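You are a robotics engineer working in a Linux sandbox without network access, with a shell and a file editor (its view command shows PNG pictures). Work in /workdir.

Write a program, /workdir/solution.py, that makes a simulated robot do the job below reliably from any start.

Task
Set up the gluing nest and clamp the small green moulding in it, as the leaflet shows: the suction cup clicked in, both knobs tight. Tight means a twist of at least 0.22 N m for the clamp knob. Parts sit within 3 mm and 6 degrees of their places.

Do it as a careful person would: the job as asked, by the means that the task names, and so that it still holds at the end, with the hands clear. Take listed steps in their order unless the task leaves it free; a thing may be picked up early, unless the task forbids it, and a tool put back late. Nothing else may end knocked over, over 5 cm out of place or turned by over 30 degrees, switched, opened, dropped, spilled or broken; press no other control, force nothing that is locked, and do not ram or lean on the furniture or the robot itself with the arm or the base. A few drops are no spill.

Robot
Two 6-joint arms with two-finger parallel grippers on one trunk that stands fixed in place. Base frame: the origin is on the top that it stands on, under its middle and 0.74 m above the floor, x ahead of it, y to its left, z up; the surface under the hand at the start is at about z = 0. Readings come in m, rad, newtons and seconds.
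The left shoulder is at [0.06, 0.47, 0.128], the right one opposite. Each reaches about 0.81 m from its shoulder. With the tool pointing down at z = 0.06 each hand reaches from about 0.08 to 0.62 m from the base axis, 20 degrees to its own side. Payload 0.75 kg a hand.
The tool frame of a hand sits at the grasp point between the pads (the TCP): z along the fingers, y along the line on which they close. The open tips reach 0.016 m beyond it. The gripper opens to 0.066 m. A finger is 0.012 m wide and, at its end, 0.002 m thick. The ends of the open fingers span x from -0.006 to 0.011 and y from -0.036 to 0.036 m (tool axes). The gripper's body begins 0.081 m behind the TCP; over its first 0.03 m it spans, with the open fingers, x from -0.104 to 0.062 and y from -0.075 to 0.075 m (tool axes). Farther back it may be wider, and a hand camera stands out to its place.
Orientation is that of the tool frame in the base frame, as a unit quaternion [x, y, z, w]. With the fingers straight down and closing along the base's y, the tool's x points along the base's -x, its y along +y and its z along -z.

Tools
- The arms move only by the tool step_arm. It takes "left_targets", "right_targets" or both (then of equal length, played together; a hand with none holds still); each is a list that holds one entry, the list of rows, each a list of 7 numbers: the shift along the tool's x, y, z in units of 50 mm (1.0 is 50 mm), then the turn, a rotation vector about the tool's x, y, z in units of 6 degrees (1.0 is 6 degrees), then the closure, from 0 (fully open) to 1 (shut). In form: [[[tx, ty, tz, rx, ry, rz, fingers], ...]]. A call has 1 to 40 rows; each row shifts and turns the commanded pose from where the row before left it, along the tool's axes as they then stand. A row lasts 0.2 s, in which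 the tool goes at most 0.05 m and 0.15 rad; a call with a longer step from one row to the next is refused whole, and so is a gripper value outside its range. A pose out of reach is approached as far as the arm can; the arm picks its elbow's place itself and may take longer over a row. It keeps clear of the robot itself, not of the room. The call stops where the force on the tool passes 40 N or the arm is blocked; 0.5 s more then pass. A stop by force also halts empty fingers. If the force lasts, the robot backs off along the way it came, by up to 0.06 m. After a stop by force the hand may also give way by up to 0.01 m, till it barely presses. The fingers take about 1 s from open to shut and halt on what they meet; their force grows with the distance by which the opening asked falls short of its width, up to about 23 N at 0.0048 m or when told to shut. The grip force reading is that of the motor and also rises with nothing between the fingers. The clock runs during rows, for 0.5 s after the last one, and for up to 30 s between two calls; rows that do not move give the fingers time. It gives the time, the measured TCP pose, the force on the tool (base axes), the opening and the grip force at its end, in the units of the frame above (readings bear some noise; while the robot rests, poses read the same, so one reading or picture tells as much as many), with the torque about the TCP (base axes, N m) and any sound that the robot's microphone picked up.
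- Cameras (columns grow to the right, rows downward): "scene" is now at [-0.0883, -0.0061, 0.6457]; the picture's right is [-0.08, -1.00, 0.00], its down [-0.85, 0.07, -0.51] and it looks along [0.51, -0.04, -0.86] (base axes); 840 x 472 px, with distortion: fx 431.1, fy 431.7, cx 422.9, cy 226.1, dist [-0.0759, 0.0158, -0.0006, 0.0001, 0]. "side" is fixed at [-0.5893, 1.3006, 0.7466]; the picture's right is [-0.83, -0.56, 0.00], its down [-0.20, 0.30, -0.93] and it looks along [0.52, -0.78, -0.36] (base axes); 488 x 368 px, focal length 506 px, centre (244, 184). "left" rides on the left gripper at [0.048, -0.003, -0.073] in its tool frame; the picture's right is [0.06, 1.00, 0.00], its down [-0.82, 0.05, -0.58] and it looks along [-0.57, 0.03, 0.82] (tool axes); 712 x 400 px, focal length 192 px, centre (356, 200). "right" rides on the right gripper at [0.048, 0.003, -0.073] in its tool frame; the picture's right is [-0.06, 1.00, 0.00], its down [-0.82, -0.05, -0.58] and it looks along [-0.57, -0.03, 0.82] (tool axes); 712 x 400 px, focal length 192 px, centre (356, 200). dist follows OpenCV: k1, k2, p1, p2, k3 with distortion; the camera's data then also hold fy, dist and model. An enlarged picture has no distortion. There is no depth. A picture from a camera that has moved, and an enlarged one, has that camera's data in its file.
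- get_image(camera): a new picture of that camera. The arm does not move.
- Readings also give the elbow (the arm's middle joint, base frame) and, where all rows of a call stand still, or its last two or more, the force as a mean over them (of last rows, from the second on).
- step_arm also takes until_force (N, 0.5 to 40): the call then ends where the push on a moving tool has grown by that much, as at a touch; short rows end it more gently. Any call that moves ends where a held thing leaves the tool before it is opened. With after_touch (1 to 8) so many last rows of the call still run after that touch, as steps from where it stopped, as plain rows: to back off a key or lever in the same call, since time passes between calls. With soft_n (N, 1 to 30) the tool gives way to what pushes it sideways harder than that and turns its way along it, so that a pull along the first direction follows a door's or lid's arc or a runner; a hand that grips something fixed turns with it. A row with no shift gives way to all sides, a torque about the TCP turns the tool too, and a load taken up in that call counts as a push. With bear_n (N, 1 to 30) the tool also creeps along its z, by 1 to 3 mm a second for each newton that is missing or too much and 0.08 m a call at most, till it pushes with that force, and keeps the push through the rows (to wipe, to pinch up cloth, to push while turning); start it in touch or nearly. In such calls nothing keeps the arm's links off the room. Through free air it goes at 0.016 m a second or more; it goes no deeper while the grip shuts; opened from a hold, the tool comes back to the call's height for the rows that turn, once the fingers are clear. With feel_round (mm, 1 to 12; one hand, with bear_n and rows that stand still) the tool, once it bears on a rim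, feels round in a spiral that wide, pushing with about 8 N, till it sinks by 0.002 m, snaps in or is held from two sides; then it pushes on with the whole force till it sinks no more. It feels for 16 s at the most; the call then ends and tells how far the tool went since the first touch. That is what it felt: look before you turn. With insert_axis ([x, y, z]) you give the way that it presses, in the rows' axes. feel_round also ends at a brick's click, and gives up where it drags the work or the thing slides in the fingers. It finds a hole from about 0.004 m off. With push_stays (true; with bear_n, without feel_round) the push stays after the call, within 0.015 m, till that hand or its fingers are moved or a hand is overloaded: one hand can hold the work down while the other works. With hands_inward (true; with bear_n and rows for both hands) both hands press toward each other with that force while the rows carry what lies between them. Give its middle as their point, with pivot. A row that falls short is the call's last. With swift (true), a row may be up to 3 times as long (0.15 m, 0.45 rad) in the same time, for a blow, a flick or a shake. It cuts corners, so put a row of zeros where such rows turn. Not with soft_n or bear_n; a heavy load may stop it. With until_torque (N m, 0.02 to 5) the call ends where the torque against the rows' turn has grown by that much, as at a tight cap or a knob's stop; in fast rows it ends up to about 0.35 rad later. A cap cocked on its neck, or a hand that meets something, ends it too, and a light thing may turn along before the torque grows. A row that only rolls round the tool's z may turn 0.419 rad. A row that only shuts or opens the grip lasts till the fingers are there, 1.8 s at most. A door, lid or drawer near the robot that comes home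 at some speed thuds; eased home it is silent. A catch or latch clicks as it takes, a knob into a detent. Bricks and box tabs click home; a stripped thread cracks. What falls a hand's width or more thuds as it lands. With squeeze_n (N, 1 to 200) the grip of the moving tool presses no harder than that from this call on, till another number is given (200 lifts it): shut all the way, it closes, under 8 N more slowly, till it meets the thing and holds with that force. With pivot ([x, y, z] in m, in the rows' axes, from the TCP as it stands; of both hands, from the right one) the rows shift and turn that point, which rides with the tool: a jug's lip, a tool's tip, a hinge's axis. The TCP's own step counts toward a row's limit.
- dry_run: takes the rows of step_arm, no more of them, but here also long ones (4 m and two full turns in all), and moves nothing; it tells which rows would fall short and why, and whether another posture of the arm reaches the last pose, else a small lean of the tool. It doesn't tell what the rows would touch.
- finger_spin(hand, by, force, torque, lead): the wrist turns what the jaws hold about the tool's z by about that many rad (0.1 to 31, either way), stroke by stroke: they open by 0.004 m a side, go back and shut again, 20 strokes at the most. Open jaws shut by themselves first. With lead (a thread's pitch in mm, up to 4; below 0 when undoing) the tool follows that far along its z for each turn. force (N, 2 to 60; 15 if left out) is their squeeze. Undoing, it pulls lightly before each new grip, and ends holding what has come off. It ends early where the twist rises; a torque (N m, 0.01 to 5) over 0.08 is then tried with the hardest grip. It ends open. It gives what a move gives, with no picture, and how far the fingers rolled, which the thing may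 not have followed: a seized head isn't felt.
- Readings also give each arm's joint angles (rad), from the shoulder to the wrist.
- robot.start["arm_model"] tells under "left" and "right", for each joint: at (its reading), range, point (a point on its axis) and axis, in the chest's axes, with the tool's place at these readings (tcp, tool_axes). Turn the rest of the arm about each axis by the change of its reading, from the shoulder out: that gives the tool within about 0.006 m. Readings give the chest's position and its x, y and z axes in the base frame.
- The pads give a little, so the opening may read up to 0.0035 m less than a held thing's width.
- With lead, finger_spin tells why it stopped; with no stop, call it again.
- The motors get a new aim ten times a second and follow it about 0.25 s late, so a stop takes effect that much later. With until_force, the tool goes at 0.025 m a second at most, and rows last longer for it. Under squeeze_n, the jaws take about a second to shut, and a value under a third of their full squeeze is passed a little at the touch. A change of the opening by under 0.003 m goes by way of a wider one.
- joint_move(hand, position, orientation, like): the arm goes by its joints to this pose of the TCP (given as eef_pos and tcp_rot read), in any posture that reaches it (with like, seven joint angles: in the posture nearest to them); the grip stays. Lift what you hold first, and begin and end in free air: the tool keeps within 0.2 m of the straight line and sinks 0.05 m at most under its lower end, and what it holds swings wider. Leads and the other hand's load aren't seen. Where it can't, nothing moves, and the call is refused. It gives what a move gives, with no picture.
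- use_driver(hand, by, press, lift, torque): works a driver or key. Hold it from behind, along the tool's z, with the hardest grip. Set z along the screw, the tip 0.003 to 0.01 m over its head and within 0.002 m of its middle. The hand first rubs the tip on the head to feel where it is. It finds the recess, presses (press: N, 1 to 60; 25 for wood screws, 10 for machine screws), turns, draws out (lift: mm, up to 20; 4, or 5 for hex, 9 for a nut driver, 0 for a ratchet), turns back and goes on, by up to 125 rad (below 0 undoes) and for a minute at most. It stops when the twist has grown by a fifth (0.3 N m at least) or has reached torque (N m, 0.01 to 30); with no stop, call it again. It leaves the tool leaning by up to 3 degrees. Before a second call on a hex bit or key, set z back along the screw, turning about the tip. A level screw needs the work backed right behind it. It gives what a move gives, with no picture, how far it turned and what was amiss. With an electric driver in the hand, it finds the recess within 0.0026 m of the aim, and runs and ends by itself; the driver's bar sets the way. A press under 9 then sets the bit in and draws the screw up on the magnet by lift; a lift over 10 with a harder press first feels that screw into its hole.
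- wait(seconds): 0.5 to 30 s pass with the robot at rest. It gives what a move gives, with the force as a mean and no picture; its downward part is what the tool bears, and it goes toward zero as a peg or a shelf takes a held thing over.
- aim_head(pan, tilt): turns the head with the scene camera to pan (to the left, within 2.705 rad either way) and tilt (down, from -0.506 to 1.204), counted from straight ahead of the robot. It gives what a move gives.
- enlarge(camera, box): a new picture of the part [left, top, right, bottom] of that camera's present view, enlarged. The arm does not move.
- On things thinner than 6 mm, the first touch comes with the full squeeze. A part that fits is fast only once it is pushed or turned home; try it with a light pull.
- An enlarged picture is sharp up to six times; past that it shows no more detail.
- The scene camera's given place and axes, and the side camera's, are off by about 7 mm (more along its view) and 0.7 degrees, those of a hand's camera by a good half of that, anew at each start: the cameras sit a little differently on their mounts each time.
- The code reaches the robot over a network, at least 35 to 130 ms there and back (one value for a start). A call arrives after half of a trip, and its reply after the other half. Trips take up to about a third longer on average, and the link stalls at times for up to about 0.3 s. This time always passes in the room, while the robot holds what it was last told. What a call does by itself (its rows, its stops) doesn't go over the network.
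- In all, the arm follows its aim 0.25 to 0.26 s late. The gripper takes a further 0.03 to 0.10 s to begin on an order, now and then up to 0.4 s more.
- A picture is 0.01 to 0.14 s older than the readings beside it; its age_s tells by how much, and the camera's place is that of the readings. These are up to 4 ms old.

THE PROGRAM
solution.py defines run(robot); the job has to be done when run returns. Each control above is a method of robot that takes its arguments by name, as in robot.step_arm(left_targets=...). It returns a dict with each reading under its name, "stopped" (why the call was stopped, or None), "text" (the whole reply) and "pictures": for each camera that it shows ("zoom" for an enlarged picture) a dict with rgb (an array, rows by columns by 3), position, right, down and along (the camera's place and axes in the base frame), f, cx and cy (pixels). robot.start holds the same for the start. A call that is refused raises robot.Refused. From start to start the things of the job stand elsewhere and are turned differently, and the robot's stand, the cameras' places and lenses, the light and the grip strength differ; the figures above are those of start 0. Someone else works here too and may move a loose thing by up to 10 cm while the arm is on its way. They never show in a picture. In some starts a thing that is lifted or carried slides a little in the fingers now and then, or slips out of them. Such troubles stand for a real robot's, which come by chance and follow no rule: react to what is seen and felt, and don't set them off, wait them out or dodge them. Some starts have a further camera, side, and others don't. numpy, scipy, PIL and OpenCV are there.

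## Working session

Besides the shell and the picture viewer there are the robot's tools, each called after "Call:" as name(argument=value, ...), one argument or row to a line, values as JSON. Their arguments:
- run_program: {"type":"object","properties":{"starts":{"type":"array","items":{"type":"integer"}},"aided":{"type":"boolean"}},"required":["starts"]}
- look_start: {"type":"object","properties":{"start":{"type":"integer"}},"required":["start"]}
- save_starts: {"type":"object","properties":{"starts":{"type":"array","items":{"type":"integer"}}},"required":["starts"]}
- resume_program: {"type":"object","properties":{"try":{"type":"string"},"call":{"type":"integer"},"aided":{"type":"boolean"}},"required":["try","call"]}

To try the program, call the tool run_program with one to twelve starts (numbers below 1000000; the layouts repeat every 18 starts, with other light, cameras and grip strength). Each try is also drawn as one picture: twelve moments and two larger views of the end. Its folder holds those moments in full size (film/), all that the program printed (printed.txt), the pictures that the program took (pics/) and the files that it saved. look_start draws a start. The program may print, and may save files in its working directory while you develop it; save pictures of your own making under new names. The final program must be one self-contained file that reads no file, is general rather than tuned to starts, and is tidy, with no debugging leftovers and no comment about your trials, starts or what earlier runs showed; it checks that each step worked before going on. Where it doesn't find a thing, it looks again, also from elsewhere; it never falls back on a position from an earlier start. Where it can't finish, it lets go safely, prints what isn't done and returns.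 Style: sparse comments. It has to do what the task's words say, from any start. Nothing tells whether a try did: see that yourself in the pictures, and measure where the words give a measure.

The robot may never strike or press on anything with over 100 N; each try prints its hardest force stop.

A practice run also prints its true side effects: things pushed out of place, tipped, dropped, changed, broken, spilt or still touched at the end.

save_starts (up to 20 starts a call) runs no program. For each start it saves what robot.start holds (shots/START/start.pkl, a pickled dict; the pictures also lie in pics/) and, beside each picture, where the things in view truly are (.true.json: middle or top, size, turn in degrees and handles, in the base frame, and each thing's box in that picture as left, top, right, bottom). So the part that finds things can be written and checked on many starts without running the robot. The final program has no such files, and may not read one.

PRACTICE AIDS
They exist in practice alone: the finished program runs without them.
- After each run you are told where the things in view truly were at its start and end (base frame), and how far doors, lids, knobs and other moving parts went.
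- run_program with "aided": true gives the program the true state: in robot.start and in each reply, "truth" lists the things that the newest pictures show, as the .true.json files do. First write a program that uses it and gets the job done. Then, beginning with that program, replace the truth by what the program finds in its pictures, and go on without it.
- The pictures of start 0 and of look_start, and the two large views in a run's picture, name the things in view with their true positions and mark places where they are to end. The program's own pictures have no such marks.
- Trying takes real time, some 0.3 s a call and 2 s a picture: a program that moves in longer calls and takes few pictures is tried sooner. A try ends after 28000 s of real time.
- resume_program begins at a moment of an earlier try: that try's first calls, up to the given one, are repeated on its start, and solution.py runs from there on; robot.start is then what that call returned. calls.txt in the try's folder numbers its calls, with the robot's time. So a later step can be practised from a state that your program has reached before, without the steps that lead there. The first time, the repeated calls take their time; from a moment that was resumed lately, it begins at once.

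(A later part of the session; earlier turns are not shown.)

```bash
cd /workdir; ls; ls src dev; wc -l src/*; cat dev/final.sh dev/mk.sh
```

```text
__pycache__
dev
listtruth.py
pics
runs
shots
solution.py
src
start0
dev:
a1.py
a2.py
a3.py
a4.py
a5.py
a6.py
a7.py
a8.py
a9.py
b1.py
b2.py
b3.py
b4.py
b5.py
b6.py
b7.py
b8.py
b9.py
base0.py
c1.py
c2.py
cal.pkl
cases.pkl
core.py
d1.py
d2.py
d3.py
d4.py
devlog.py
e1.py
e2.py
e3.py
e4.py
events.py
f1.py
f2.py
f3.py
f4.py
f5.py
f6.py
final.sh
g1.py
g2.py
g3.py
g4.py
g5.py
h1.py
h2.py
h3.py
h4.py
h5.py
h6.py
h7.py
i1.py
i2.py
i3.py
i4.py
i5.py
i6.py
j1.py
j2.py
k1.py
k2.py
k3.py
k4.py
k5.py
k6.py
kin0.py
m1.py
m2.py
m3.py
mk.sh
only1.py
plate_fit.pkl
plate_init.pkl
replay.py
room18.pkl
room19.pkl
room20.pkl
room21.pkl
room24.pkl
room25.pkl
room27.pkl
room28.pkl
room29.pkl
room32.pkl
room33.pkl
room34.pkl
seq.pkl
show.py
stress.py
todo.py
util.py
v0.py
x1.py
x2.py
x3.py
x4.py
x5.py

src:
a_geom.py
b_shape.py
c_vision.py
d_models.py
e_arm.py
f_parts.py
g_plan.py
h_find.py
i_job.py
  100 src/a_geom.py
  127 src/b_shape.py
  188 src/c_vision.py
  171 src/d_models.py
  274 src/e_arm.py
  111 src/f_parts.py
  252 src/g_plan.py
  190 src/h_find.py
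  446 src/i_job.py
 1859 total
#!/bin/bash
# final.sh: the build without development lines
cd /workdir; cat src/[a-y]_*.py | grep -v '#dev$' > solution.py; python3 -m py_compile solution.py; grep -n -E "say\(|note\(|Spy|dump\(|traceback" solution.py
#!/bin/bash
# mk.sh extra files...: development build
cd /workdir; cat src/[a-y]_*.py dev/devlog.py "$@" > solution.py; python3 -m py_compile solution.py
```

```bash
cd /workdir; cat src/i_job.py
```

```text
CUP_PUSH, STIFFNESS = 24.0, 1.4 / MM
KNOB_TWIST, KNOB_SWING, KNOB_PITCH, KNOB_RUN = 0.37, 2.7, 1.25 * MM, 8 * MM


def park_pose(arm):
    return frame(DOWN, [0.25, 0.5 * arm.side, 0.25])


class Job:
    def __init__(self, robot):
        self.robot, self.head, self.room = robot, Head(robot), None
        self.arms = [Arm(robot, 'left'), Arm(robot, 'right')]
        self.busy = self.load = self.grip = self.last_seen = self.trouble = None
        self.twists = []

    def attempt(self, step, *arguments):
        try:
            step(*arguments)
            return True
        except (Trouble, self.robot.Refused, np.linalg.LinAlgError) as trouble:
            say('TROUBLE', step.__name__, trouble)  #dev
            self.trouble = Trouble(str(trouble))
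            return False

    # Getting to know the room and the arms

    def survey(self):
        def look_round(pan, tilt):
            self.head.aim(pan, tilt)
            self.room = find_room(self.head)

        for arm in self.arms:
            arm.jump(park_pose(arm))
        if not any(self.attempt(look_round, *aim) for aim in ((0, 1.05), (0.08, 0.97), (-0.08, 1.12), (0, 1.02))):
            raise self.trouble
        find_parts(self.room, self.head)
        for arm in self.arms:
            self.calibrate(arm)
        self.hunt([kind for kind, _ in STEPS])

    def is_roomy(self, arm, T):
        return pose_costs(arm, T, 0) < 4 and self.room.arm_clearance(arm, arm.joints_for(T)) > 0.025

    def calibrate(self, arm):
        """Looks at the plate from where the hand's true place is the least sure."""
        plate, poses = self.room.plate, []
        for _ in range(600):
            p = apply(plate, [RNG.uniform(-0.12, 0.04), arm.side * RNG.uniform(-0.08, 0.18), RNG.uniform(0.11, 0.15)])
            to = plate[:3, 3] - p
            turn, tilt, lean = RNG.uniform(-1, 1, 3) * [1.2, 0.5, 0.2]
            T = frame(rot_z(np.arctan2(to[1], to[0]) + turn) @ DOWN @ rot_y(tilt) @ rot_x(lean), p)
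            x, y, z = apply(inv(arm.camera_pose(arm.joints_for(T))), plate[:3, 3])
            if len(poses) < 25 and abs(x) < 0.9 * z and abs(y) < 0.55 * z and self.is_roomy(arm, T):
                poses.append(T)
        while not (arm.tip_fit or arm.learn_fingertips()) or len(arm.sightings) < 4:
            if not poses:
                raise Trouble('the %s hand\'s camera could not be calibrated' % arm.name)
            poses.sort(key=arm.doubt)
            if self.attempt(self.travel, arm, poses.pop()):
                arm.learn_plate(plate, self.room.blockers())

    def lookout(self, spot):
        """Brings a hand's camera to where it sees a spot, and looks for parts from there."""
        options = []
        for arm, turn, back in itertools.product(self.arms, np.arange(0, 360, 20) * DEG, (0.04, 0.1, 0.16, 0.22)):
            T = frame(rot_z(turn) @ DOWN, np.r_[spot[:2], 0.13] - rot_z(turn)[:, 0] * back)
            options.append((pose_costs(arm, T, 0) + 6 * back + RNG.uniform(0, 0.8) + 0.3 * (arm is not self.busy), arm, T))
        for _, arm, T in sorted(options, key=lambda option: option[0]):
            eye = arm.camera_pose(arm.joints_for(T))[:3, 3]
            hidden = any(shape.hides(apply(inv(P), [spot]), apply(inv(P), eye))[0] for shape, P in self.room.furniture + TRUNK)
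            if not hidden and self.is_roomy(arm, T):
                self.travel(arm, T)
                return find_parts(self.room, arm)

    def hunt(self, kinds):
        """Looks for lacking parts: where one seemed to be or was last seen, with the head, then all over the table."""
        room, near, followed = self.room, self.last_seen, []
        spots = [*apply(room.furniture[0][1], [(0.1, 0.26, 0.02), (0.1, -0.26, 0.02)]),
                 *apply(room.plate, [(x, y, 0) for x in (0.15, -0.06) for y in (0.28, 0, -0.28)])]
        if near is not None:
            spots = [near * [1, 1, 0] + [0, 0, 0.03], None, *sorted(spots, key=lambda spot: norm(spot - near))]
        while spots and any(map(room.lacks, kinds)):
            room.hints.sort(key=lambda hint: -hint[1].merit())
            fresh = [fit.pose[:3, 3] for kind, fit in room.hints
                     if room.lacks(kind) and all(norm(fit.pose[:3, 3] - spot) > 0.04 for spot in followed)]
            if fresh and len(followed) < 4:
                followed.append(fresh[0])
                spots.insert(0, fresh[0] * [1, 1, 0] + [0, 0, 0.03])
            spot = spots.pop(0)
            say('HUNT', [kind.name for kind in kinds if room.lacks(kind)], spot)  #dev
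            if spot is not None:
                self.attempt(self.lookout, spot)
            elif self.attempt(self.park):
                find_parts(room, self.head)
        for kind, fit in sorted(room.hints, key=lambda hint: -hint[1].merit()):
            if kind in kinds:
                room.add(kind, fit.pose)
        room.hints = []

    # Moving about

    def travel(self, arm, T):
        if self.busy is not arm:
            self.park()
        self.busy = arm
        for _ in range(2):
            if arm.adrift:
                arm.jump(raised(arm.pose, 0.008))
            arm.run(self.room.route(arm, T, self.load), rest=2)
            if not arm.adrift:
                return

    def park(self):
        if self.busy:
            self.travel(self.busy, park_pose(self.busy))
            self.busy = None

    def hand_clearance(self, arm, height):
        """The room round the fingers and their load, were they so much higher."""
        T, (part, held) = raised(arm.pose, height), self.load or (None, None)
        bodies = fingers_at(T, arm.width) + ([(part.kind.shape, T @ held)] if part else [])
        return min(self.room.clearance(bodies, part), *(lowest(*body) for body in bodies))

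    def rise(self, arm, height):
        """Lifts the hand by so much, and farther till it and its load are clear."""
        start = arm.pose
        while height < 0.09 and self.hand_clearance(arm, height) < 8 * MM:
            if self.room.arm_clearance(arm, arm.joints_for(raised(start, height + 0.01))) < 4 * MM:
                break
            height += 0.01
        if height > 0.015:
            arm.glide(raised(start, 0.012), 4 * MM, rest=0)
        if height > 0:
            arm.glide(raised(start, height), rest=2)

    # Taking

    def lose(self, part, why):
        self.room.parts.remove(part)
        self.load, self.last_seen = None, part.centre
        raise Trouble('the %s %s' % (part.kind.name, why))

    def sight(self, arm, part):
        """Finds a part anew with the hand's camera."""
        room, kind = self.room, part.kind
        view = arm.look(part.centre, kind.shape.radius + 0.015)
        groups = itertools.chain([[part.pose] * 2], guesses(room, kind, view, view.pixel(part.centre)))
        fit = identify(room, view, kind, groups, room.stands + room.blockers(part) + arm.blockers(), 4, part)
        say('  sight', kind.name, fit.share, fit.count, np.array(kind.apart(fit.pose, part.pose)) * [1e3, 57.3], 'z', fit.pose[2, 3] * 1e3, fit.pose[2, 2])  #dev
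        note('fit', 'sight', kind.name, cam=view.pose, prior=part.pose, fit=fit.pose)  #dev
        if fit.merit() < LIKELY:
            room.phantoms.append(part)
            self.lose(part, 'is not where it was')
        part.pose = kind.nearest(fit.pose, part.pose)

    def reach(self, plan):
        """Comes down on a part and shuts the jaws."""
        room, arm, part, grasp = self.room, plan.arm, plan.part, plan.grasp
        arm.closure = 1 - plan.opening / FULL_OPENING
        self.travel(arm, raised(plan.start @ grasp.pose, TAKE_RISE))
        part.pose = plan.start
        self.sight(arm, part)
        T, (shift, turn) = part.pose @ grasp.pose, part.kind.apart(part.pose, plan.start)
        opening = room.room_cost(arm, T, TAKE_RISE, grasp.width, part)[1]
        if shift > 0.012 or turn > 15 * DEG or opening is None:
            raise Trouble('the %s lies otherwise than planned' % part.kind.name)
        arm.closure = 1 - opening / FULL_OPENING
        arm.glide(raised(T, 0.03))
        arm.sink(T, side=MM)
        arm.jaws(0, 5)
        say('  width', arm.width * 1e3, 'of', grasp.width * 1e3, 'miss', np.array(arm.miss(T)) * 1e3)  #dev

    def take(self, plan):
        arm, part = plan.arm, plan.part
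        self.reach(plan)
        held = inv(arm.pose) @ part.pose
        held[1, 3] -= apply(held @ plan.grasp.pose, PINCH)[1]
        self.load, self.grip = (part, held), plan.grasp.width
        self.rise(arm, 0.04)
        self.examine(arm)

    def examine(self, arm):
        """Checks that the load is still held, and measures how."""
        part, held = self.load
        kind, pinch = part.kind, arm.pose @ frame(p=PINCH)
        T = part.pose = arm.pose @ held
        if arm.width < 0.004:
            self.lose(part, 'is not in the hand')
        view = arm.look(part.centre, kind.shape.radius + 0.012)
        for mm, deg in (([2, 0.7, 2], [1.5, 5, 3]), ([5, 1, 5], [3, 14, 6]), ([8, 2, 8], [8, 30, 15])):
            cov = spread_at(T, pinch, mm, deg) + kind.spin
            fit = locate(view, kind.shape, T, cov, arm.blockers() + self.room.stands[:1], rounds=2)
            say('  in hand', fit.share, fit.count, untwist(inv(pinch) @ kind.nearest(fit.pose, T) @ inv(T) @ pinch) * [1e3, 1e3, 1e3, 57, 57, 57], 'w', arm.width * 1e3)  #dev
            note('fit', 'inhand', kind.name, cam=view.pose, prior=T, fit=fit.pose)  #dev
            if fit.share > 0.62 and fit.count > 18:
                part.pose = kind.nearest(fit.pose, T)
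                self.load = part, inv(arm.pose) @ part.pose
                return
        raise Trouble('the %s sits badly in the hand' % kind.name)

    # Setting down

    def best_turn(self, arm, goal, rise):
        part, held = self.load
        return self.room.best_pose(arm, part, Grasp(inv(held), self.grip, 0), part.kind.variants(goal), rise, 2 * HARDEST)

    def bring(self, arm, goal, entry):
        """Carries the load to over a goal. Returns the opening for letting go there."""
        _, goal, opening = self.best_turn(arm, goal, entry + GIVE_RISE)
        if goal is None:
            raise Trouble('the %s cannot be set down as it is held' % self.load[0].kind.name)
        self.travel(arm, raised(goal @ inv(self.load[1]), entry + GIVE_RISE))
        return opening

    def let_go(self, arm, opening):
        arm.jaws(opening, 4)
        self.load = None
        self.rise(arm, 0.045)

    def set_down(self, arm, goal):
        opening = self.bring(arm, goal, 0)
        self.examine(arm)
        part, held = self.load
        part.pose = part.kind.nearest(goal, part.pose)
        T, point = part.pose @ inv(held), apply(held, part.kind.centre)
        arm.sink(raised(T, 3 * MM), point, 2 * MM)
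        arm.glide(raised(T, -MM), 2 * MM, point, free=False)
        self.let_go(arm, opening)

    def put_aside(self, arm):
        self.rise(arm, 0)
        stopovers = self.room.stopovers(self.arms, self.load[0])
        self.set_down(arm, min(stopovers, key=lambda T: self.best_turn(arm, T, GIVE_RISE)[0]))

    def put_here(self, arm):
        """Lowers the load onto whatever is under it."""
        part = self.load[0]
        depth = next(depth for depth in np.arange(0, 0.6, 0.002) if self.hand_clearance(arm, -depth) < MM)
        self.attempt(arm.glide, raised(arm.pose, -depth), 5 * MM)
        part.pose = arm.pose @ self.load[1]
        self.let_go(arm, arm.width + 0.016)

    def recover(self):
        """Frees the working hand after a trouble."""
        if self.load and self.busy.width < 0.004:
            self.attempt(self.examine, self.busy)
        for step in (self.put_aside, self.put_here):
            if self.load:
                self.attempt(step, self.busy)
        if self.busy:
            if 0.004 < self.busy.width and self.busy.closure == 1:
                self.busy.jaws(self.busy.width + 0.01, 4)
            self.attempt(self.rise, self.busy, 0)

    # Fitting

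    def lower(self, arm, T, foot, step):
        """Tells whether the load gets down to T. A chamfer may hold it up, or just the joints' friction."""
        aim = T
        if arm.miss(T, foot)[1] > 1.5 * MM:
            arm.glide(aim, step, foot, free=False)
        for radius in (3, 3.5, 4):
            off, lag = arm.miss(T, foot)
            say('  lower', (apply(arm.pose, foot) - apply(T, foot)) * 1e3, 'ang', untwist(arm.pose @ inv(T))[3:] / DEG, 'F', arm.push)  #dev
            if lag < 2.7 * MM or off > 3.5 * MM:
                break
            if arm.push > 7 or off > 2.5 * MM:
                arm.jiggle(radius * MM)
                say('  JIGGLE', arm.miss(T, foot)[1] * 1e3)  #dev
            else:
                aim = raised(aim, MM - lag)
                arm.glide(aim, step, foot, free=False)
        off, lag = arm.miss(T, foot)
        return off < 3.5 * MM and lag < 4.5 * MM

    def insert(self, arm, goal, entry):
        """Lowers the load onto its seat, which it first meets `entry` above. Returns the opening for letting go."""
        room, part = self.room, self.load[0]
        kind = part.kind
        heights = [KNOB_RUN] if kind is KNOB else [entry - 8 * MM] + [4 * MM] * int(entry > 0.016) + [-MM]
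        for _ in range(4):
            opening = self.bring(arm, goal, entry)
            arm.learn_plate(room.plate, room.blockers(part) + [(kind.shape, arm.pose @ self.load[1])])
            self.examine(arm)
            goal, held = kind.nearest(goal, part.pose), self.load[1]
            T, foot = goal @ inv(held), held[:3, 3]
            arm.sink(raised(T, entry + 3.5 * MM), foot)
            if all(self.lower(arm, raised(T, h), foot, (4 if 0 < h < entry - 0.016 else 2) * MM) for h in heights):
                self.examine(arm)
                say('  placed', (part.centre - apply(goal, kind.centre)) * 1e3, kind.apart(part.pose, goal)[1] / DEG)  #dev
                if kind.sits(part.pose, goal, 20 if kind is WASHER else 6):
                    return opening
            say('  BLOCKED')  #dev
            room.failures.append(T)
            arm.glide(raised(T, entry + GIVE_RISE), 5 * MM, foot, rest=2)
            self.examine(arm)
        raise Trouble('the %s does not go onto its seat' % kind.name)

    def click_in(self, arm, cup, opening):
        """Presses the cup home, the harder if no snap is heard. A light pull frees it, so the hand lets go pressing."""
        start = arm.pose
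        for _ in range(16):
            arm.press(3 * MM)
            say('  press', arm.push, arm.sound)  #dev
            home = arm.push > (CUP_PUSH / 2 if arm.sound == 'snap' else CUP_PUSH)
            if home or arm.miss(start)[1] < -6 * MM:
                break
        arm.press(min(9 - arm.push, 0) / STIFFNESS)
        self.let_go(arm, opening)
        cup.fast = home and arm.sound != 'pop'
        say('  CUP fast', cup.fast, arm.sound)  #dev

    def press_cup(self, plan):
        arm, cup, R = plan.arm, plan.part, (plan.start @ plan.grasp.pose)[:3, :3]
        T = frame(R, apply(cup.pose, [0, 0, CUP.height]) - R @ PINCH)
        arm.closure = 1.0
        self.travel(arm, raised(T, 0.03))
        arm.sink(raised(T, 8 * MM))
        arm.glide(T, 2 * MM, free=False)
        self.click_in(arm, cup, 0)

    def knob_height(self, arm, knob, goal):
        view, prior = arm.look(knob.centre, 0.04), raised(goal, 3 * MM)
        fit = locate(view, KNOB.shape, prior, spread([1, 1, 4], [1.5, 1.5, 11]), arm.blockers(), rounds=3)
        say('  knob', fit.share, fit.count, (fit.pose[:3, 3] - goal[:3, 3]) * 1e3, fit.pose[2, 2])  #dev
        note('fit', 'knob', 'knob', cam=view.pose, prior=prior, fit=fit.pose)  #dev
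        if fit.merit() < 0.4:
            self.lose(knob, 'is not seen on its stud')
        return fit.pose[2, 3] - goal[2, 3]

    def regrip(self, arm, knob, roll):
        """Opens, rolls back and comes back over the knob's axis."""
        arm.jaws(0.046)
        arm.roll(roll - arm.q[5])
        T = frame(rot_z(np.arctan2(-arm.pose[1, 0], -arm.pose[0, 0])) @ DOWN, apply(knob.pose, [0, 0, 0.026]))
        off, height = arm.miss(T)
        say('  regrip', off * 1e3, height * 1e3, arm.twist)  #dev
        if off > 1.5 * MM or abs(height) > 2.5 * MM:
            arm.glide(T, 3 * MM)

    def screw_down(self, arm, knob, goal):
        """Turns the gripped knob stroke by stroke till it bears, then tightens it."""
        self.load, height, idle = None, max(knob.pose[2, 3] - goal[2, 3], 0), [0.03]
        for _ in range(18):
            if arm.width < 0.028:
                self.lose(knob, 'is not in the hand')
            start = arm.q[5]
            bears = arm.roll(KNOB_SWING - start, 0.41 if height > 3 * MM else 0.14, until_torque=0.12)
            say('  stroke', arm.q[5] - start, arm.twist, 'w', arm.width * 1e3, bears)  #dev
            idle += [] if bears else [arm.twist]
            height = max(height - KNOB_PITCH * (arm.q[5] - start) / (2 * np.pi), 0)
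            knob.pose = raised(goal, height)
            self.regrip(arm, knob, -1.0 if bears else -KNOB_SWING)
            if bears:
                height = self.knob_height(arm, knob, goal)
            arm.jaws(0)
            if bears and height < 2 * MM:
                return self.tighten(arm, knob, np.clip(np.median(idle), 0, 0.12))
            if bears:
                arm.roll(-1.5, until_torque=0.4)
        raise Trouble('the knob does not run down its stud')

    def tighten(self, arm, knob, friction):
        while arm.width > 0.028 and arm.command[5] < KNOB_SWING and not knob.fast:
            arm.roll(np.clip(KNOB_TWIST + friction - arm.twist, 0.05, 0.2), rest=3)
            knob.fast = arm.twist - friction > KNOB_TWIST
            say('  tighten', arm.q[5], arm.twist, 'friction', friction, 'w', arm.width * 1e3)  #dev
        if knob.fast:
            self.twists.append('%.2f' % (arm.twist - friction))

    def advance(self, kind, place):
        """Does the next thing toward filling a seat."""
        room = self.room
        goal, entry = room.plate @ place, kind.entry - place[2, 3]
        self.hunt([kind])
        loose = [part for part in room.parts if part.kind is kind and part.seat is None]
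        if not loose:
            raise Trouble('no %s was found' % kind.name)
        part = next((part for part in loose if kind.sits(part.pose, goal)), None)
        if part and part.fast:
            part.pose, part.seat = kind.nearest(goal, part.pose), place
            return
        strays = [part for part in loose if room.is_on_plate(part)]
        plan = room.next_move(self.arms, [part] if part else strays or loose, goal, entry + GIVE_RISE)
        if plan is None or part and plan.goal is not goal:
            raise Trouble('no grasp was found for the %s' % kind.name)
        say('PLAN', kind.name, plan.arm.name, plan.cost, 'from', plan.part.centre * 1e3, 'direct' if plan.goal is goal else plan.goal[:3, 3] * 1e3, 'tilt', np.degrees(np.arccos(-(plan.start @ plan.grasp.pose)[2, 2].clip(-1, 1))), 'open', plan.opening * 1e3)  #dev
        plan.arm.sound = None
        try:
            (self.fasten if part else self.move)(plan, goal, entry)
        except Trouble:
            room.failures.append(plan.start @ plan.grasp.pose)
            raise

    def move(self, plan, goal, entry):
        arm, part = plan.arm, plan.part
        self.take(plan)
        if plan.goal is not goal:
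            return self.set_down(arm, plan.goal)
        opening = self.insert(arm, goal, entry)
        if part.kind is KNOB:
            self.screw_down(arm, part, goal)
        part.pose = part.kind.nearest(goal, part.pose)
        if part.kind is CUP:
            self.click_in(arm, part, opening)
        else:
            self.let_go(arm, opening)
        self.sight(arm, part)

    def fasten(self, plan, goal, entry):
        """Makes a cup or a knob fast that already sits on its seat."""
        if plan.part.kind is CUP:
            self.press_cup(plan)
        else:
            self.reach(plan)
            self.screw_down(plan.arm, plan.part, goal)
            self.let_go(plan.arm, 0.05)
        self.sight(plan.arm, plan.part)

    def fill(self, kind, place):
        for _ in range(12):
            if not self.attempt(self.advance, kind, place):
                self.recover()
            if any(part.seat is place for part in self.room.parts):
                return
        raise self.trouble or Trouble('the %s does not stay on its seat' % kind.name)


def run(robot):
    robot = Spy(robot)  #dev
    job = Job(robot)
    left = [(kind, place) for kind, places in STEPS for place in places]
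    try:
        job.survey()
        while left:
            job.fill(*left[0])
            left.pop(0)
        print('All parts are fitted, the cup is clicked in, and the knobs took %s N m.' % ' and '.join(job.twists))
    except (Trouble, robot.Refused) as trouble:
        print('Stopped: %s. Not fitted: %s.' % (trouble, ', '.join(kind.name for kind, _ in left)))
    except Exception:  #dev
        say(traceback.format_exc()); print(traceback.format_exc()[-400:])  #dev
    job.attempt(job.park)
    dump()  #dev
```

```bash
cd /workdir; cat src/h_find.py src/f_parts.py
```

```text
# Finding things: colours give the spots, the edges of a closer picture give the pose.

CELL = 2 * MM
CELLS = np.stack(np.meshgrid(np.arange(-0.04, 0.85, CELL), np.arange(-0.75, 0.75, CELL), 0.0, indexing='ij'), -1)[:, :, 0]
SURE, LIKELY = 0.72, 0.5


class Chart:
    """A view laid flat on the table, with its colours as they differ from the table's."""

    def __init__(self, view, table_cells, bodies=()):
        Q = apply(inv(view.pose), CELLS)
        self.view, self.uv = view, view.project(Q)
        self.seen = view.within(self.uv) & (Q[..., 2] > 0.02)
        t = np.log(view.sample(cv2.GaussianBlur(view.rgb.astype(np.float32), (0, 0), 0.6), self.uv) + 6)
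        sample = t[table_cells & self.seen & self.free_of(bodies)]
        if len(sample) < 100:
            raise Trouble('the table is not in view')
        d = sample - np.median(sample, 0)
        unlike = np.abs(d - d[:, 1:2]).max(1)
        t -= np.median(sample[unlike <= np.median(unlike)], 0)
        self.red, self.light, self.blue = t[..., 0] - t[..., 1], t[..., 1], t[..., 2] - t[..., 1]

    def free_of(self, bodies, margin=2 * MM):
        mask = np.ones(self.view.size[::-1], np.uint8)
        for shape, T in bodies:
            self.view.blot(mask, shape, T, margin)
        return self.view.sample(mask, self.uv) > 0

    def box(self, mask, depth, width):
        """The middle of the patch of that size that stands out best."""
        size = np.array([width, depth]) / CELL
        inner, outer = (cv2.blur(np.float32(mask & self.seen), tuple(s.astype(int))) for s in (size, size + 24))
        part = size.prod() / (size + 24).prod()
        score = inner - (outer - inner * part) / (1 - part)
        return CELLS[np.unravel_index(score.argmax(), score.shape)].copy()

    def tinted(self, kind):
        red, light, blue = self.red, self.light, self.blue
        grey = (red > 0.08) & (red < 0.5) & (np.abs(blue) < 0.35)
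        return {MOULDING: (light > 0.25) & (red < 0.06) & (blue < -0.04), KNOB: (red > 0.8) & (blue > -0.35),
                STRAP: (red > 0.62) & (blue < -0.35), CUP: (red < -0.22) & (blue > 0.3),
                SPACER: (red > 0.05) & (red < 0.7) & (blue < -0.45), BLOCK: grey & (light > 0.15),
                PIN: grey, WASHER: grey & (light < -0.55)}[kind]

    def matches(self, kind, T):
        """Whether a part at T would have its colour in the picture."""
        i, j = ((self.view.ground(self.view.pixel(apply(T, kind.inner)), 0) - CELLS[0, 0])[:, :2] / CELL).astype(int).T
        return self.tinted(kind)[i.clip(0, CELLS.shape[0] - 1), j.clip(0, CELLS.shape[1] - 1)].mean() > 0.2

    def odd(self):
        """Cells that are lighter or darker than their surroundings."""
        level = np.uint8(np.clip(self.light * 60 + 150, 0, 255))
        return np.abs(level - np.int16(cv2.medianBlur(level, 31))) > 12


def cells_in(polygon):
    corners = np.int32((np.asarray(polygon)[:, :2] - CELLS[0, 0, :2]) / CELL)[:, ::-1]
    return cv2.fillConvexPoly(np.zeros(CELLS.shape[:2], np.uint8), corners.copy(), 1) > 0


def levelled(T, z):
    return frame(rot_z(np.arctan2(T[1, 0], T[0, 0])), [T[0, 3], T[1, 3], z])


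def find_room(head):
    """Finds the plate, which fixes the head's true place, then the rest of the furniture."""
    ahead = cells_in([(0.05, -0.35), (0.5, -0.35), (0.5, 0.35), (0.05, 0.35)])
    view = head.look()
    chart = Chart(view, ahead)

    def fitted(name, shape, spot, height, origin, radius, cov, least):
        guess = frame(p=np.r_[view.ground(view.pixel(spot), height)[0, :2], origin])
        fit = locate(head.look(guess[:3, 3], radius), shape, guess, cov, rounds=3)
        say('room', name, fit.share, fit.count, fit.pose[:3, 3] * 1e3, guess[:3, 3] * 1e3)  #dev
        if fit.share < least:
            raise Trouble('the %s was not found' % name)
        return fit.pose

    spot = chart.box((chart.red > 0.08) & (np.abs(chart.light) < 0.35), 0.18, 0.28)
    seen = fitted('plate', PLATE, spot, 0.012, PLATE_TOP, 0.12, spread(10, [0.8, 0.8, 2]), 0.55)
    plate = levelled(seen, PLATE_TOP)
    view.pose = head.viewpoint = plate @ inv(seen) @ head.viewpoint
    chart = Chart(view, ahead)
    green = (np.abs(chart.red) < 0.08) & (np.abs(chart.blue) < 0.15) & (chart.light < 0.25) & chart.seen
    _, labels, stats, _ = cv2.connectedComponentsWithStats(cv2.morphologyEx(np.uint8(green), cv2.MORPH_OPEN, np.ones((9, 9))))
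    points = apply(inv(plate), CELLS[labels == 1 + stats[1:, 4].argmax()])
    (x0, y0), (x1, y1) = np.percentile(points[:, :2], [0.1, 99.9], axis=0)
    table = apply(plate, [(x, y, -PLATE_TOP) for x, y in ((x0, y0), (x1, y0), (x1, y1), (x0, y1))])
    on_table, flat = cells_in(table), spread([10, 10, 1], [0.3, 0.3, 2])
    dark = (chart.red > 0.08) & (chart.light < -0.3) & on_table & chart.free_of(TRUNK, 0.025)
    rack = fitted('rack', RACK, chart.box(dark, 0.06, 0.22), 0.01, 0, 0.08, flat, 0.45)
    dark &= chart.free_of([(RACK, rack)], 6 * MM)
    holder = fitted('washer holder', HOLDER, chart.box(dark, 0.05, 0.106), 0.008, 0, 0.06, flat, 0.35)
    paper = np.uint8((chart.red > 0.08) & (chart.light > 0.25) & on_table)
    _, labels, stats, _ = cv2.connectedComponentsWithStats(cv2.morphologyEx(paper, cv2.MORPH_CLOSE, np.ones((5, 5))))
    card = CELLS[labels == 1 + stats[1:, 4].argmax()]
    foot = np.percentile(card[:, 0], 3)
    middle = np.percentile(card[np.abs(card[:, 0] - foot - 0.02) < 0.02, 1], [3, 97]).mean()
    leaflet = fitted('leaflet', LEAFLET, np.array([foot, middle, 0]), 0, 0, 0.2, flat, 0.4)
    return Room(plate, rack, holder, leaflet, table)


def fit_part(view, kind, T, blockers, mm, rise=0.6, tilt=0.6):
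    turn = 0.01 if kind.is_round and abs(T[2, 2]) > 0.95 else 12
    cov = spread_at(T, frame(p=apply(T, kind.centre)), [mm, mm, rise], [tilt, tilt, turn])
    return locate(view, kind.shape, T, cov + kind.spin, blockers)


def guesses(room, kind, view, uv):
    """Groups of poses in which a part may rest that is seen at a pixel."""
    for T in (room.plate @ place for place in dict(STEPS)[kind]):
        if norm(view.pixel(apply(T, kind.centre)) - uv) < view.f * kind.shape.radius / norm(T[:3, 3] - view.pose[:3, 3]):
            yield [raised(T, height * MM) for height in ((0, 3, 6, 8) if kind is KNOB else (0,))]
    for rest in kind.rests:
        turns = [0] if kind.is_round and abs(rest[2, 2]) > 0.95 else np.arange(0, 360, 24) * DEG
        middle = apply(rest, kind.shape.middle)
        for spot in room.spots(view, uv, middle[2]):
            yield [frame(rot_z(a), spot) @ shifted(rest, -middle) for a in turns]


def identify(room, view, kind, groups, blockers, mm, part=None):
    """The best fit from groups of guesses, the likeliest group first; failing those, the part may lean on something."""
    fits = []
    for group in groups:
        fits += [fit_part(view, kind, T, blockers, mm) for T in group]
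        fits.sort(key=Fit.merit, reverse=True)
        fits += [fit_part(view, kind, fit.pose, blockers, mm * k) for fit in fits[:2] for k in (1, 0.4)]
        fits.sort(key=Fit.merit, reverse=True)
        if fits[0].merit() > SURE:
            return fits[0]
    best = fits[0]
    for rise, tilt in ((1.8, 1.5), (4, 18)):
        looser = max((fit_part(view, kind, fit.pose, blockers, 3, rise, tilt) for fit in fits[:2] * 2), key=Fit.merit)
        propped = tilt < 2 or room.clearance([(kind.shape, looser.pose)], part) < 3 * MM
        if propped and looser.merit() > best.merit() + 0.08:
            best = looser
    return best


def find_parts(room, eye):
    """Looks for the parts whose place is not known. Sure finds are added to the room, doubtful ones to its hints."""
    on_table = cv2.erode(np.uint8(cells_in(room.table)), np.ones((11, 11))) > 0
    chart = Chart(eye.look(), on_table, room.bodies() + eye.blockers())
    ground = on_table & chart.seen & chart.free_of(room.furniture + eye.blockers(), 4 * MM) & chart.free_of(TRUNK, 0.025)
    bare = chart.free_of(room.stands, 3 * MM)
    for kind in (MOULDING, KNOB, STRAP, CUP, SPACER, BLOCK, PIN, WASHER):
        if kind is WASHER and room.lacks(kind):
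            search_holder(room, eye)
        if not room.lacks(kind):
            continue
        mask = chart.tinted(kind) * np.where(bare, 1, 0.4 * chart.odd() if kind in (PIN, WASHER) else 0.6) * ground
        doubtful = []
        for _ in range(room.lacks(kind) + 5):
            free = chart.free_of(room.blockers() + [(kind.shape, fit.pose) for fit in doubtful], 3 * MM)
            density = cv2.GaussianBlur(np.float32(mask * free), (0, 0), 0.35 * kind.shape.radius / CELL)
            cell = np.unravel_index(density.argmax(), density.shape)
            if density[cell] < (0.25 if len(doubtful) >= room.lacks(kind) else 0.08) or not room.lacks(kind):
                break
            view = eye.look(chart.view.ground(chart.uv[cell], 0.02)[0], kind.shape.radius + 0.02)
            fit = identify(room, view, kind, guesses(room, kind, chart.view, chart.uv[cell]),
                           room.bodies() + eye.blockers(), 0.3 * kind.shape.radius / MM)
            say('seed', kind.name, CELLS[cell][:2] * 1e3, float(density[cell]), fit.share, fit.count, fit.pose[2, 2:] * [1, 1e3])  #dev
            merit = fit.merit() * (chart.matches(kind, fit.pose) or fit.merit() > SURE + 0.04)
            if merit > SURE:
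                room.add(kind, fit.pose)
            elif merit > LIKELY and room.is_credible(kind, fit.pose):
                doubtful.append(fit)
            mask[norm(CELLS - CELLS[cell], axis=2) < 0.7 * kind.shape.radius] = 0
        room.hints += [(kind, fit) for fit in doubtful]


def search_holder(room, eye):
    """Washers hardly differ in colour from their holder, so all of it is searched."""
    def vacant(T):
        return all(norm((part.centre - T[:3, 3])[:2]) > 0.02 for part in room.parts)

    view = eye.look(apply(room.holder, [0, 0, 0.02]), 0.05)
    pegs = [seat(0, y, 24) for y in (-25, 25)]
    deck = [seat(x, y, 12) for y in (-44, -10, 10, 44) for x in (-8, 8)]
    leaning = [P @ frame(rot_z(a)) @ frame(rot_y(0.55), [0.017, 0, -0.006]) for P in pegs for a in np.arange(8) * np.pi / 4]
    for groups, mm in (([pegs[:1]], 1), ([pegs[1:]], 1), ([deck, leaning], 6), ([deck, leaning], 6)):
        groups = [[room.holder @ T for T in group if vacant(room.holder @ T)] for group in groups]
        if room.lacks(WASHER) and all(groups):
            fit = identify(room, view, WASHER, groups, room.blockers() + eye.blockers(), mm)
            say('holder', mm, fit.share, fit.count, (inv(room.holder) @ fit.pose)[:3, 3] * 1e3, fit.pose[2, 2])  #dev
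            if fit.merit() > LIKELY and vacant(fit.pose):
                room.add(WASHER, fit.pose)


class Kind:
    """A sort of part: its shape, the turns that map it on itself, how it can rest and where it can be gripped."""

    def __init__(self, name, shape, grips, entry, is_round=True, flips=(), lying=(), ribbed=False):
        self.name, self.shape, self.is_round, self.entry = name, shape, is_round, entry * MM
        self.height = shape.points[:, 2].max()
        self.centre = np.array([0, 0, self.height / 2])
        self.spin = spread(0, [0, 0, 11 * ribbed])
        self.inner = shape.middle + 0.7 * (shape.points - shape.middle)
        self.twins = [np.eye(4)] + [frame(R, self.centre - R @ self.centre) for R in flips]
        self.rests = [frame(R, [0, 0, -(shape.points @ R[2]).min()]) for R in (np.eye(3), *lying)]
        self.grasps = []
        for point, turn, width, cost in grips:
            for roll, tilt in itertools.product([0] if is_round else [0, np.pi], np.arange(-170, 181, 10) * DEG):
                R = rot_z(turn * DEG + roll) @ DOWN @ rot_y(tilt)
                grasp = Grasp(frame(R, np.array(point) * MM - R @ PINCH), width * MM, cost)
                if min(gap(f, T, shape, np.eye(4)) for f, T in fingers_at(grasp.pose, grasp.width)) > -0.9 * MM:
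                    self.grasps.append(grasp)

    def variants(self, T):
        """All poses that put the part where T does."""
        turns = np.arange(0, 360, 15) * DEG if self.is_round else [0]
        if self.is_round and abs(T[2, 2]) < 0.95:
            level = np.arctan2(T[2, 1], T[2, 0])
            turns = [level + k * np.pi + d * DEG for k in (0, 1) for d in (0, -12, 12)]
        return np.array([T @ frame(rot_z(a)) @ twin for a in turns for twin in self.twins])

    def nearest(self, T, like):
        """The pose that puts the part where T does and is turned the most as `like` is."""
        poses = [T @ twin for twin in self.twins]
        if self.is_round:
            turns = [P[:3, :3].T @ like[:3, :3] for P in poses]
            poses = [P @ frame(rot_z(np.arctan2(R[1, 0] - R[0, 1], R[0, 0] + R[1, 1]))) for P, R in zip(poses, turns)]
        return max(poses, key=lambda P: np.trace(P[:3, :3].T @ like[:3, :3]))

    def apart(self, A, B):
        """Distance and angle between two poses of the part."""
        A = self.nearest(A, B)
        return norm(apply(A, self.centre) - apply(B, self.centre)), norm(untwist(inv(A) @ B)[3:])

    def sits(self, T, goal, degrees=6):
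        x, y, z = apply(T, self.centre) - apply(goal, self.centre)
        highest = (11 if self is KNOB else 3) * MM
        return np.hypot(x, y) < 3 * MM and -6 * MM < z < highest and self.apart(T, goal)[1] < degrees * DEG


class Grasp:
    def __init__(self, pose, width, cost):
        self.pose, self.width, self.cost = pose, width, cost


class Part:
    def __init__(self, kind, pose):
        self.kind, self.pose, self.seat, self.fast = kind, pose, None, kind not in (CUP, KNOB)

    @property
    def centre(self):
        return apply(self.pose, self.kind.centre)

    @property
    def body(self):
        return self.kind.shape, self.pose


def fingers_at(T, opening):
    return [(FINGERS[side], T @ frame(p=[0, side * opening / 2, 0])) for side in (1, -1)]


def gap(a, A, b, B, reach=0.03):
    """The room between the shapes a and b at the poses A and B, up to `reach`."""
    if norm(apply(A, a.middle) - apply(B, b.middle)) > a.radius + b.radius + reach:
        return reach
    rel, least = inv(B) @ A, reach
    for points, solid in ((apply(rel, a.points), b), (apply(inv(rel), b.points), a)):
        points = points[((points > solid.low - reach) & (points < solid.high + reach)).all(1)]
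        if len(points):
            least = min(least, solid.distance(points).min())
    return least


HALF_TURNS = rot_x(np.pi), rot_y(np.pi), rot_z(np.pi)
CUP = Kind('suction cup', cup_shape(), [((0, 0, 31), 0, 26, 0), ((0, 0, 19), 0, 17.6, 2)], 0,
           lying=[rot_y(80.2 * DEG), rot_y(np.pi)])
BLOCK = Kind('rest block', block_shape(), [((0, 0, 20), 0, 16, 0), ((0, 0, 20), 90, 40, 0.2)], 12, False, HALF_TURNS,
             [rot_x(np.pi / 2), rot_y(np.pi / 2)])
PIN = Kind('nest pin', pin_shape(), [((0, 0, 32), 0, 14.3, 0), ((0, 0, 40), 0, 14.3, 0.3)], 0, lying=[rot_y(99.4 * DEG)])
MOULDING = Kind('moulding', moulding_shape(), [((0, 0, 11), a, 18, 0) for a in range(0, 180, 15)], 42.5, False)
SPACER = Kind('spacer', spacer_shape(), [((0, 0, 23), 0, 20, 0)], 65.7, True, HALF_TURNS[1:2], [rot_y(np.pi / 2)])
ASKEW = [((x, 0, 6), turn, 24, 3) for x in (15, -20) for turn in (12, -12)]
STRAP = Kind('strap', strap_shape(), [((3, 0, 6), 0, 22, 0), ((3, 0, 9), 0, 22, 0.8)] + ASKEW, 65.7, False, HALF_TURNS[:1],
             [rot_x(np.pi / 2)])
WASHER = Kind('washer', washer_shape(), [((0, 0, 3), 0, 24, 0), ((0, 0, 4.2), 0, 24, 0.5)], 65.7, True, HALF_TURNS[1:2])
KNOB = Kind('knob', knob_shape(), [((-2.8, 0, 14), 0, 35, 0)], 65.7,
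            lying=[rot_y(np.pi), *(rot_y(a * DEG) @ rot_z(15 * DEG) for a in (44, 90))], ribbed=True)


def seat(x, y, z, turn=0):
    return frame(rot_z(turn * DEG), np.array([x, y, z]) * MM)


# The leaflet's steps: a kind and its seats on the plate.
STEPS = [(CUP, [seat(0, 0, -12)]),
         (BLOCK, [seat(0, 48, 0), seat(0, -48, 0)]),
         (PIN, [seat(42, -45, -15), seat(-42, -45, -15), seat(-42, 45, -15)]),
         (MOULDING, [seat(0, 0, 32)]),
         (SPACER, [seat(0, 90, 0), seat(0, -90, 0)]),
         (STRAP, [seat(0, 90, 35, -90), seat(0, -90, 35, 90)]),
         (WASHER, [seat(0, 90, 47), seat(0, -90, 47)]),
         (KNOB, [seat(0, 90, 52), seat(0, -90, 52)])]
```

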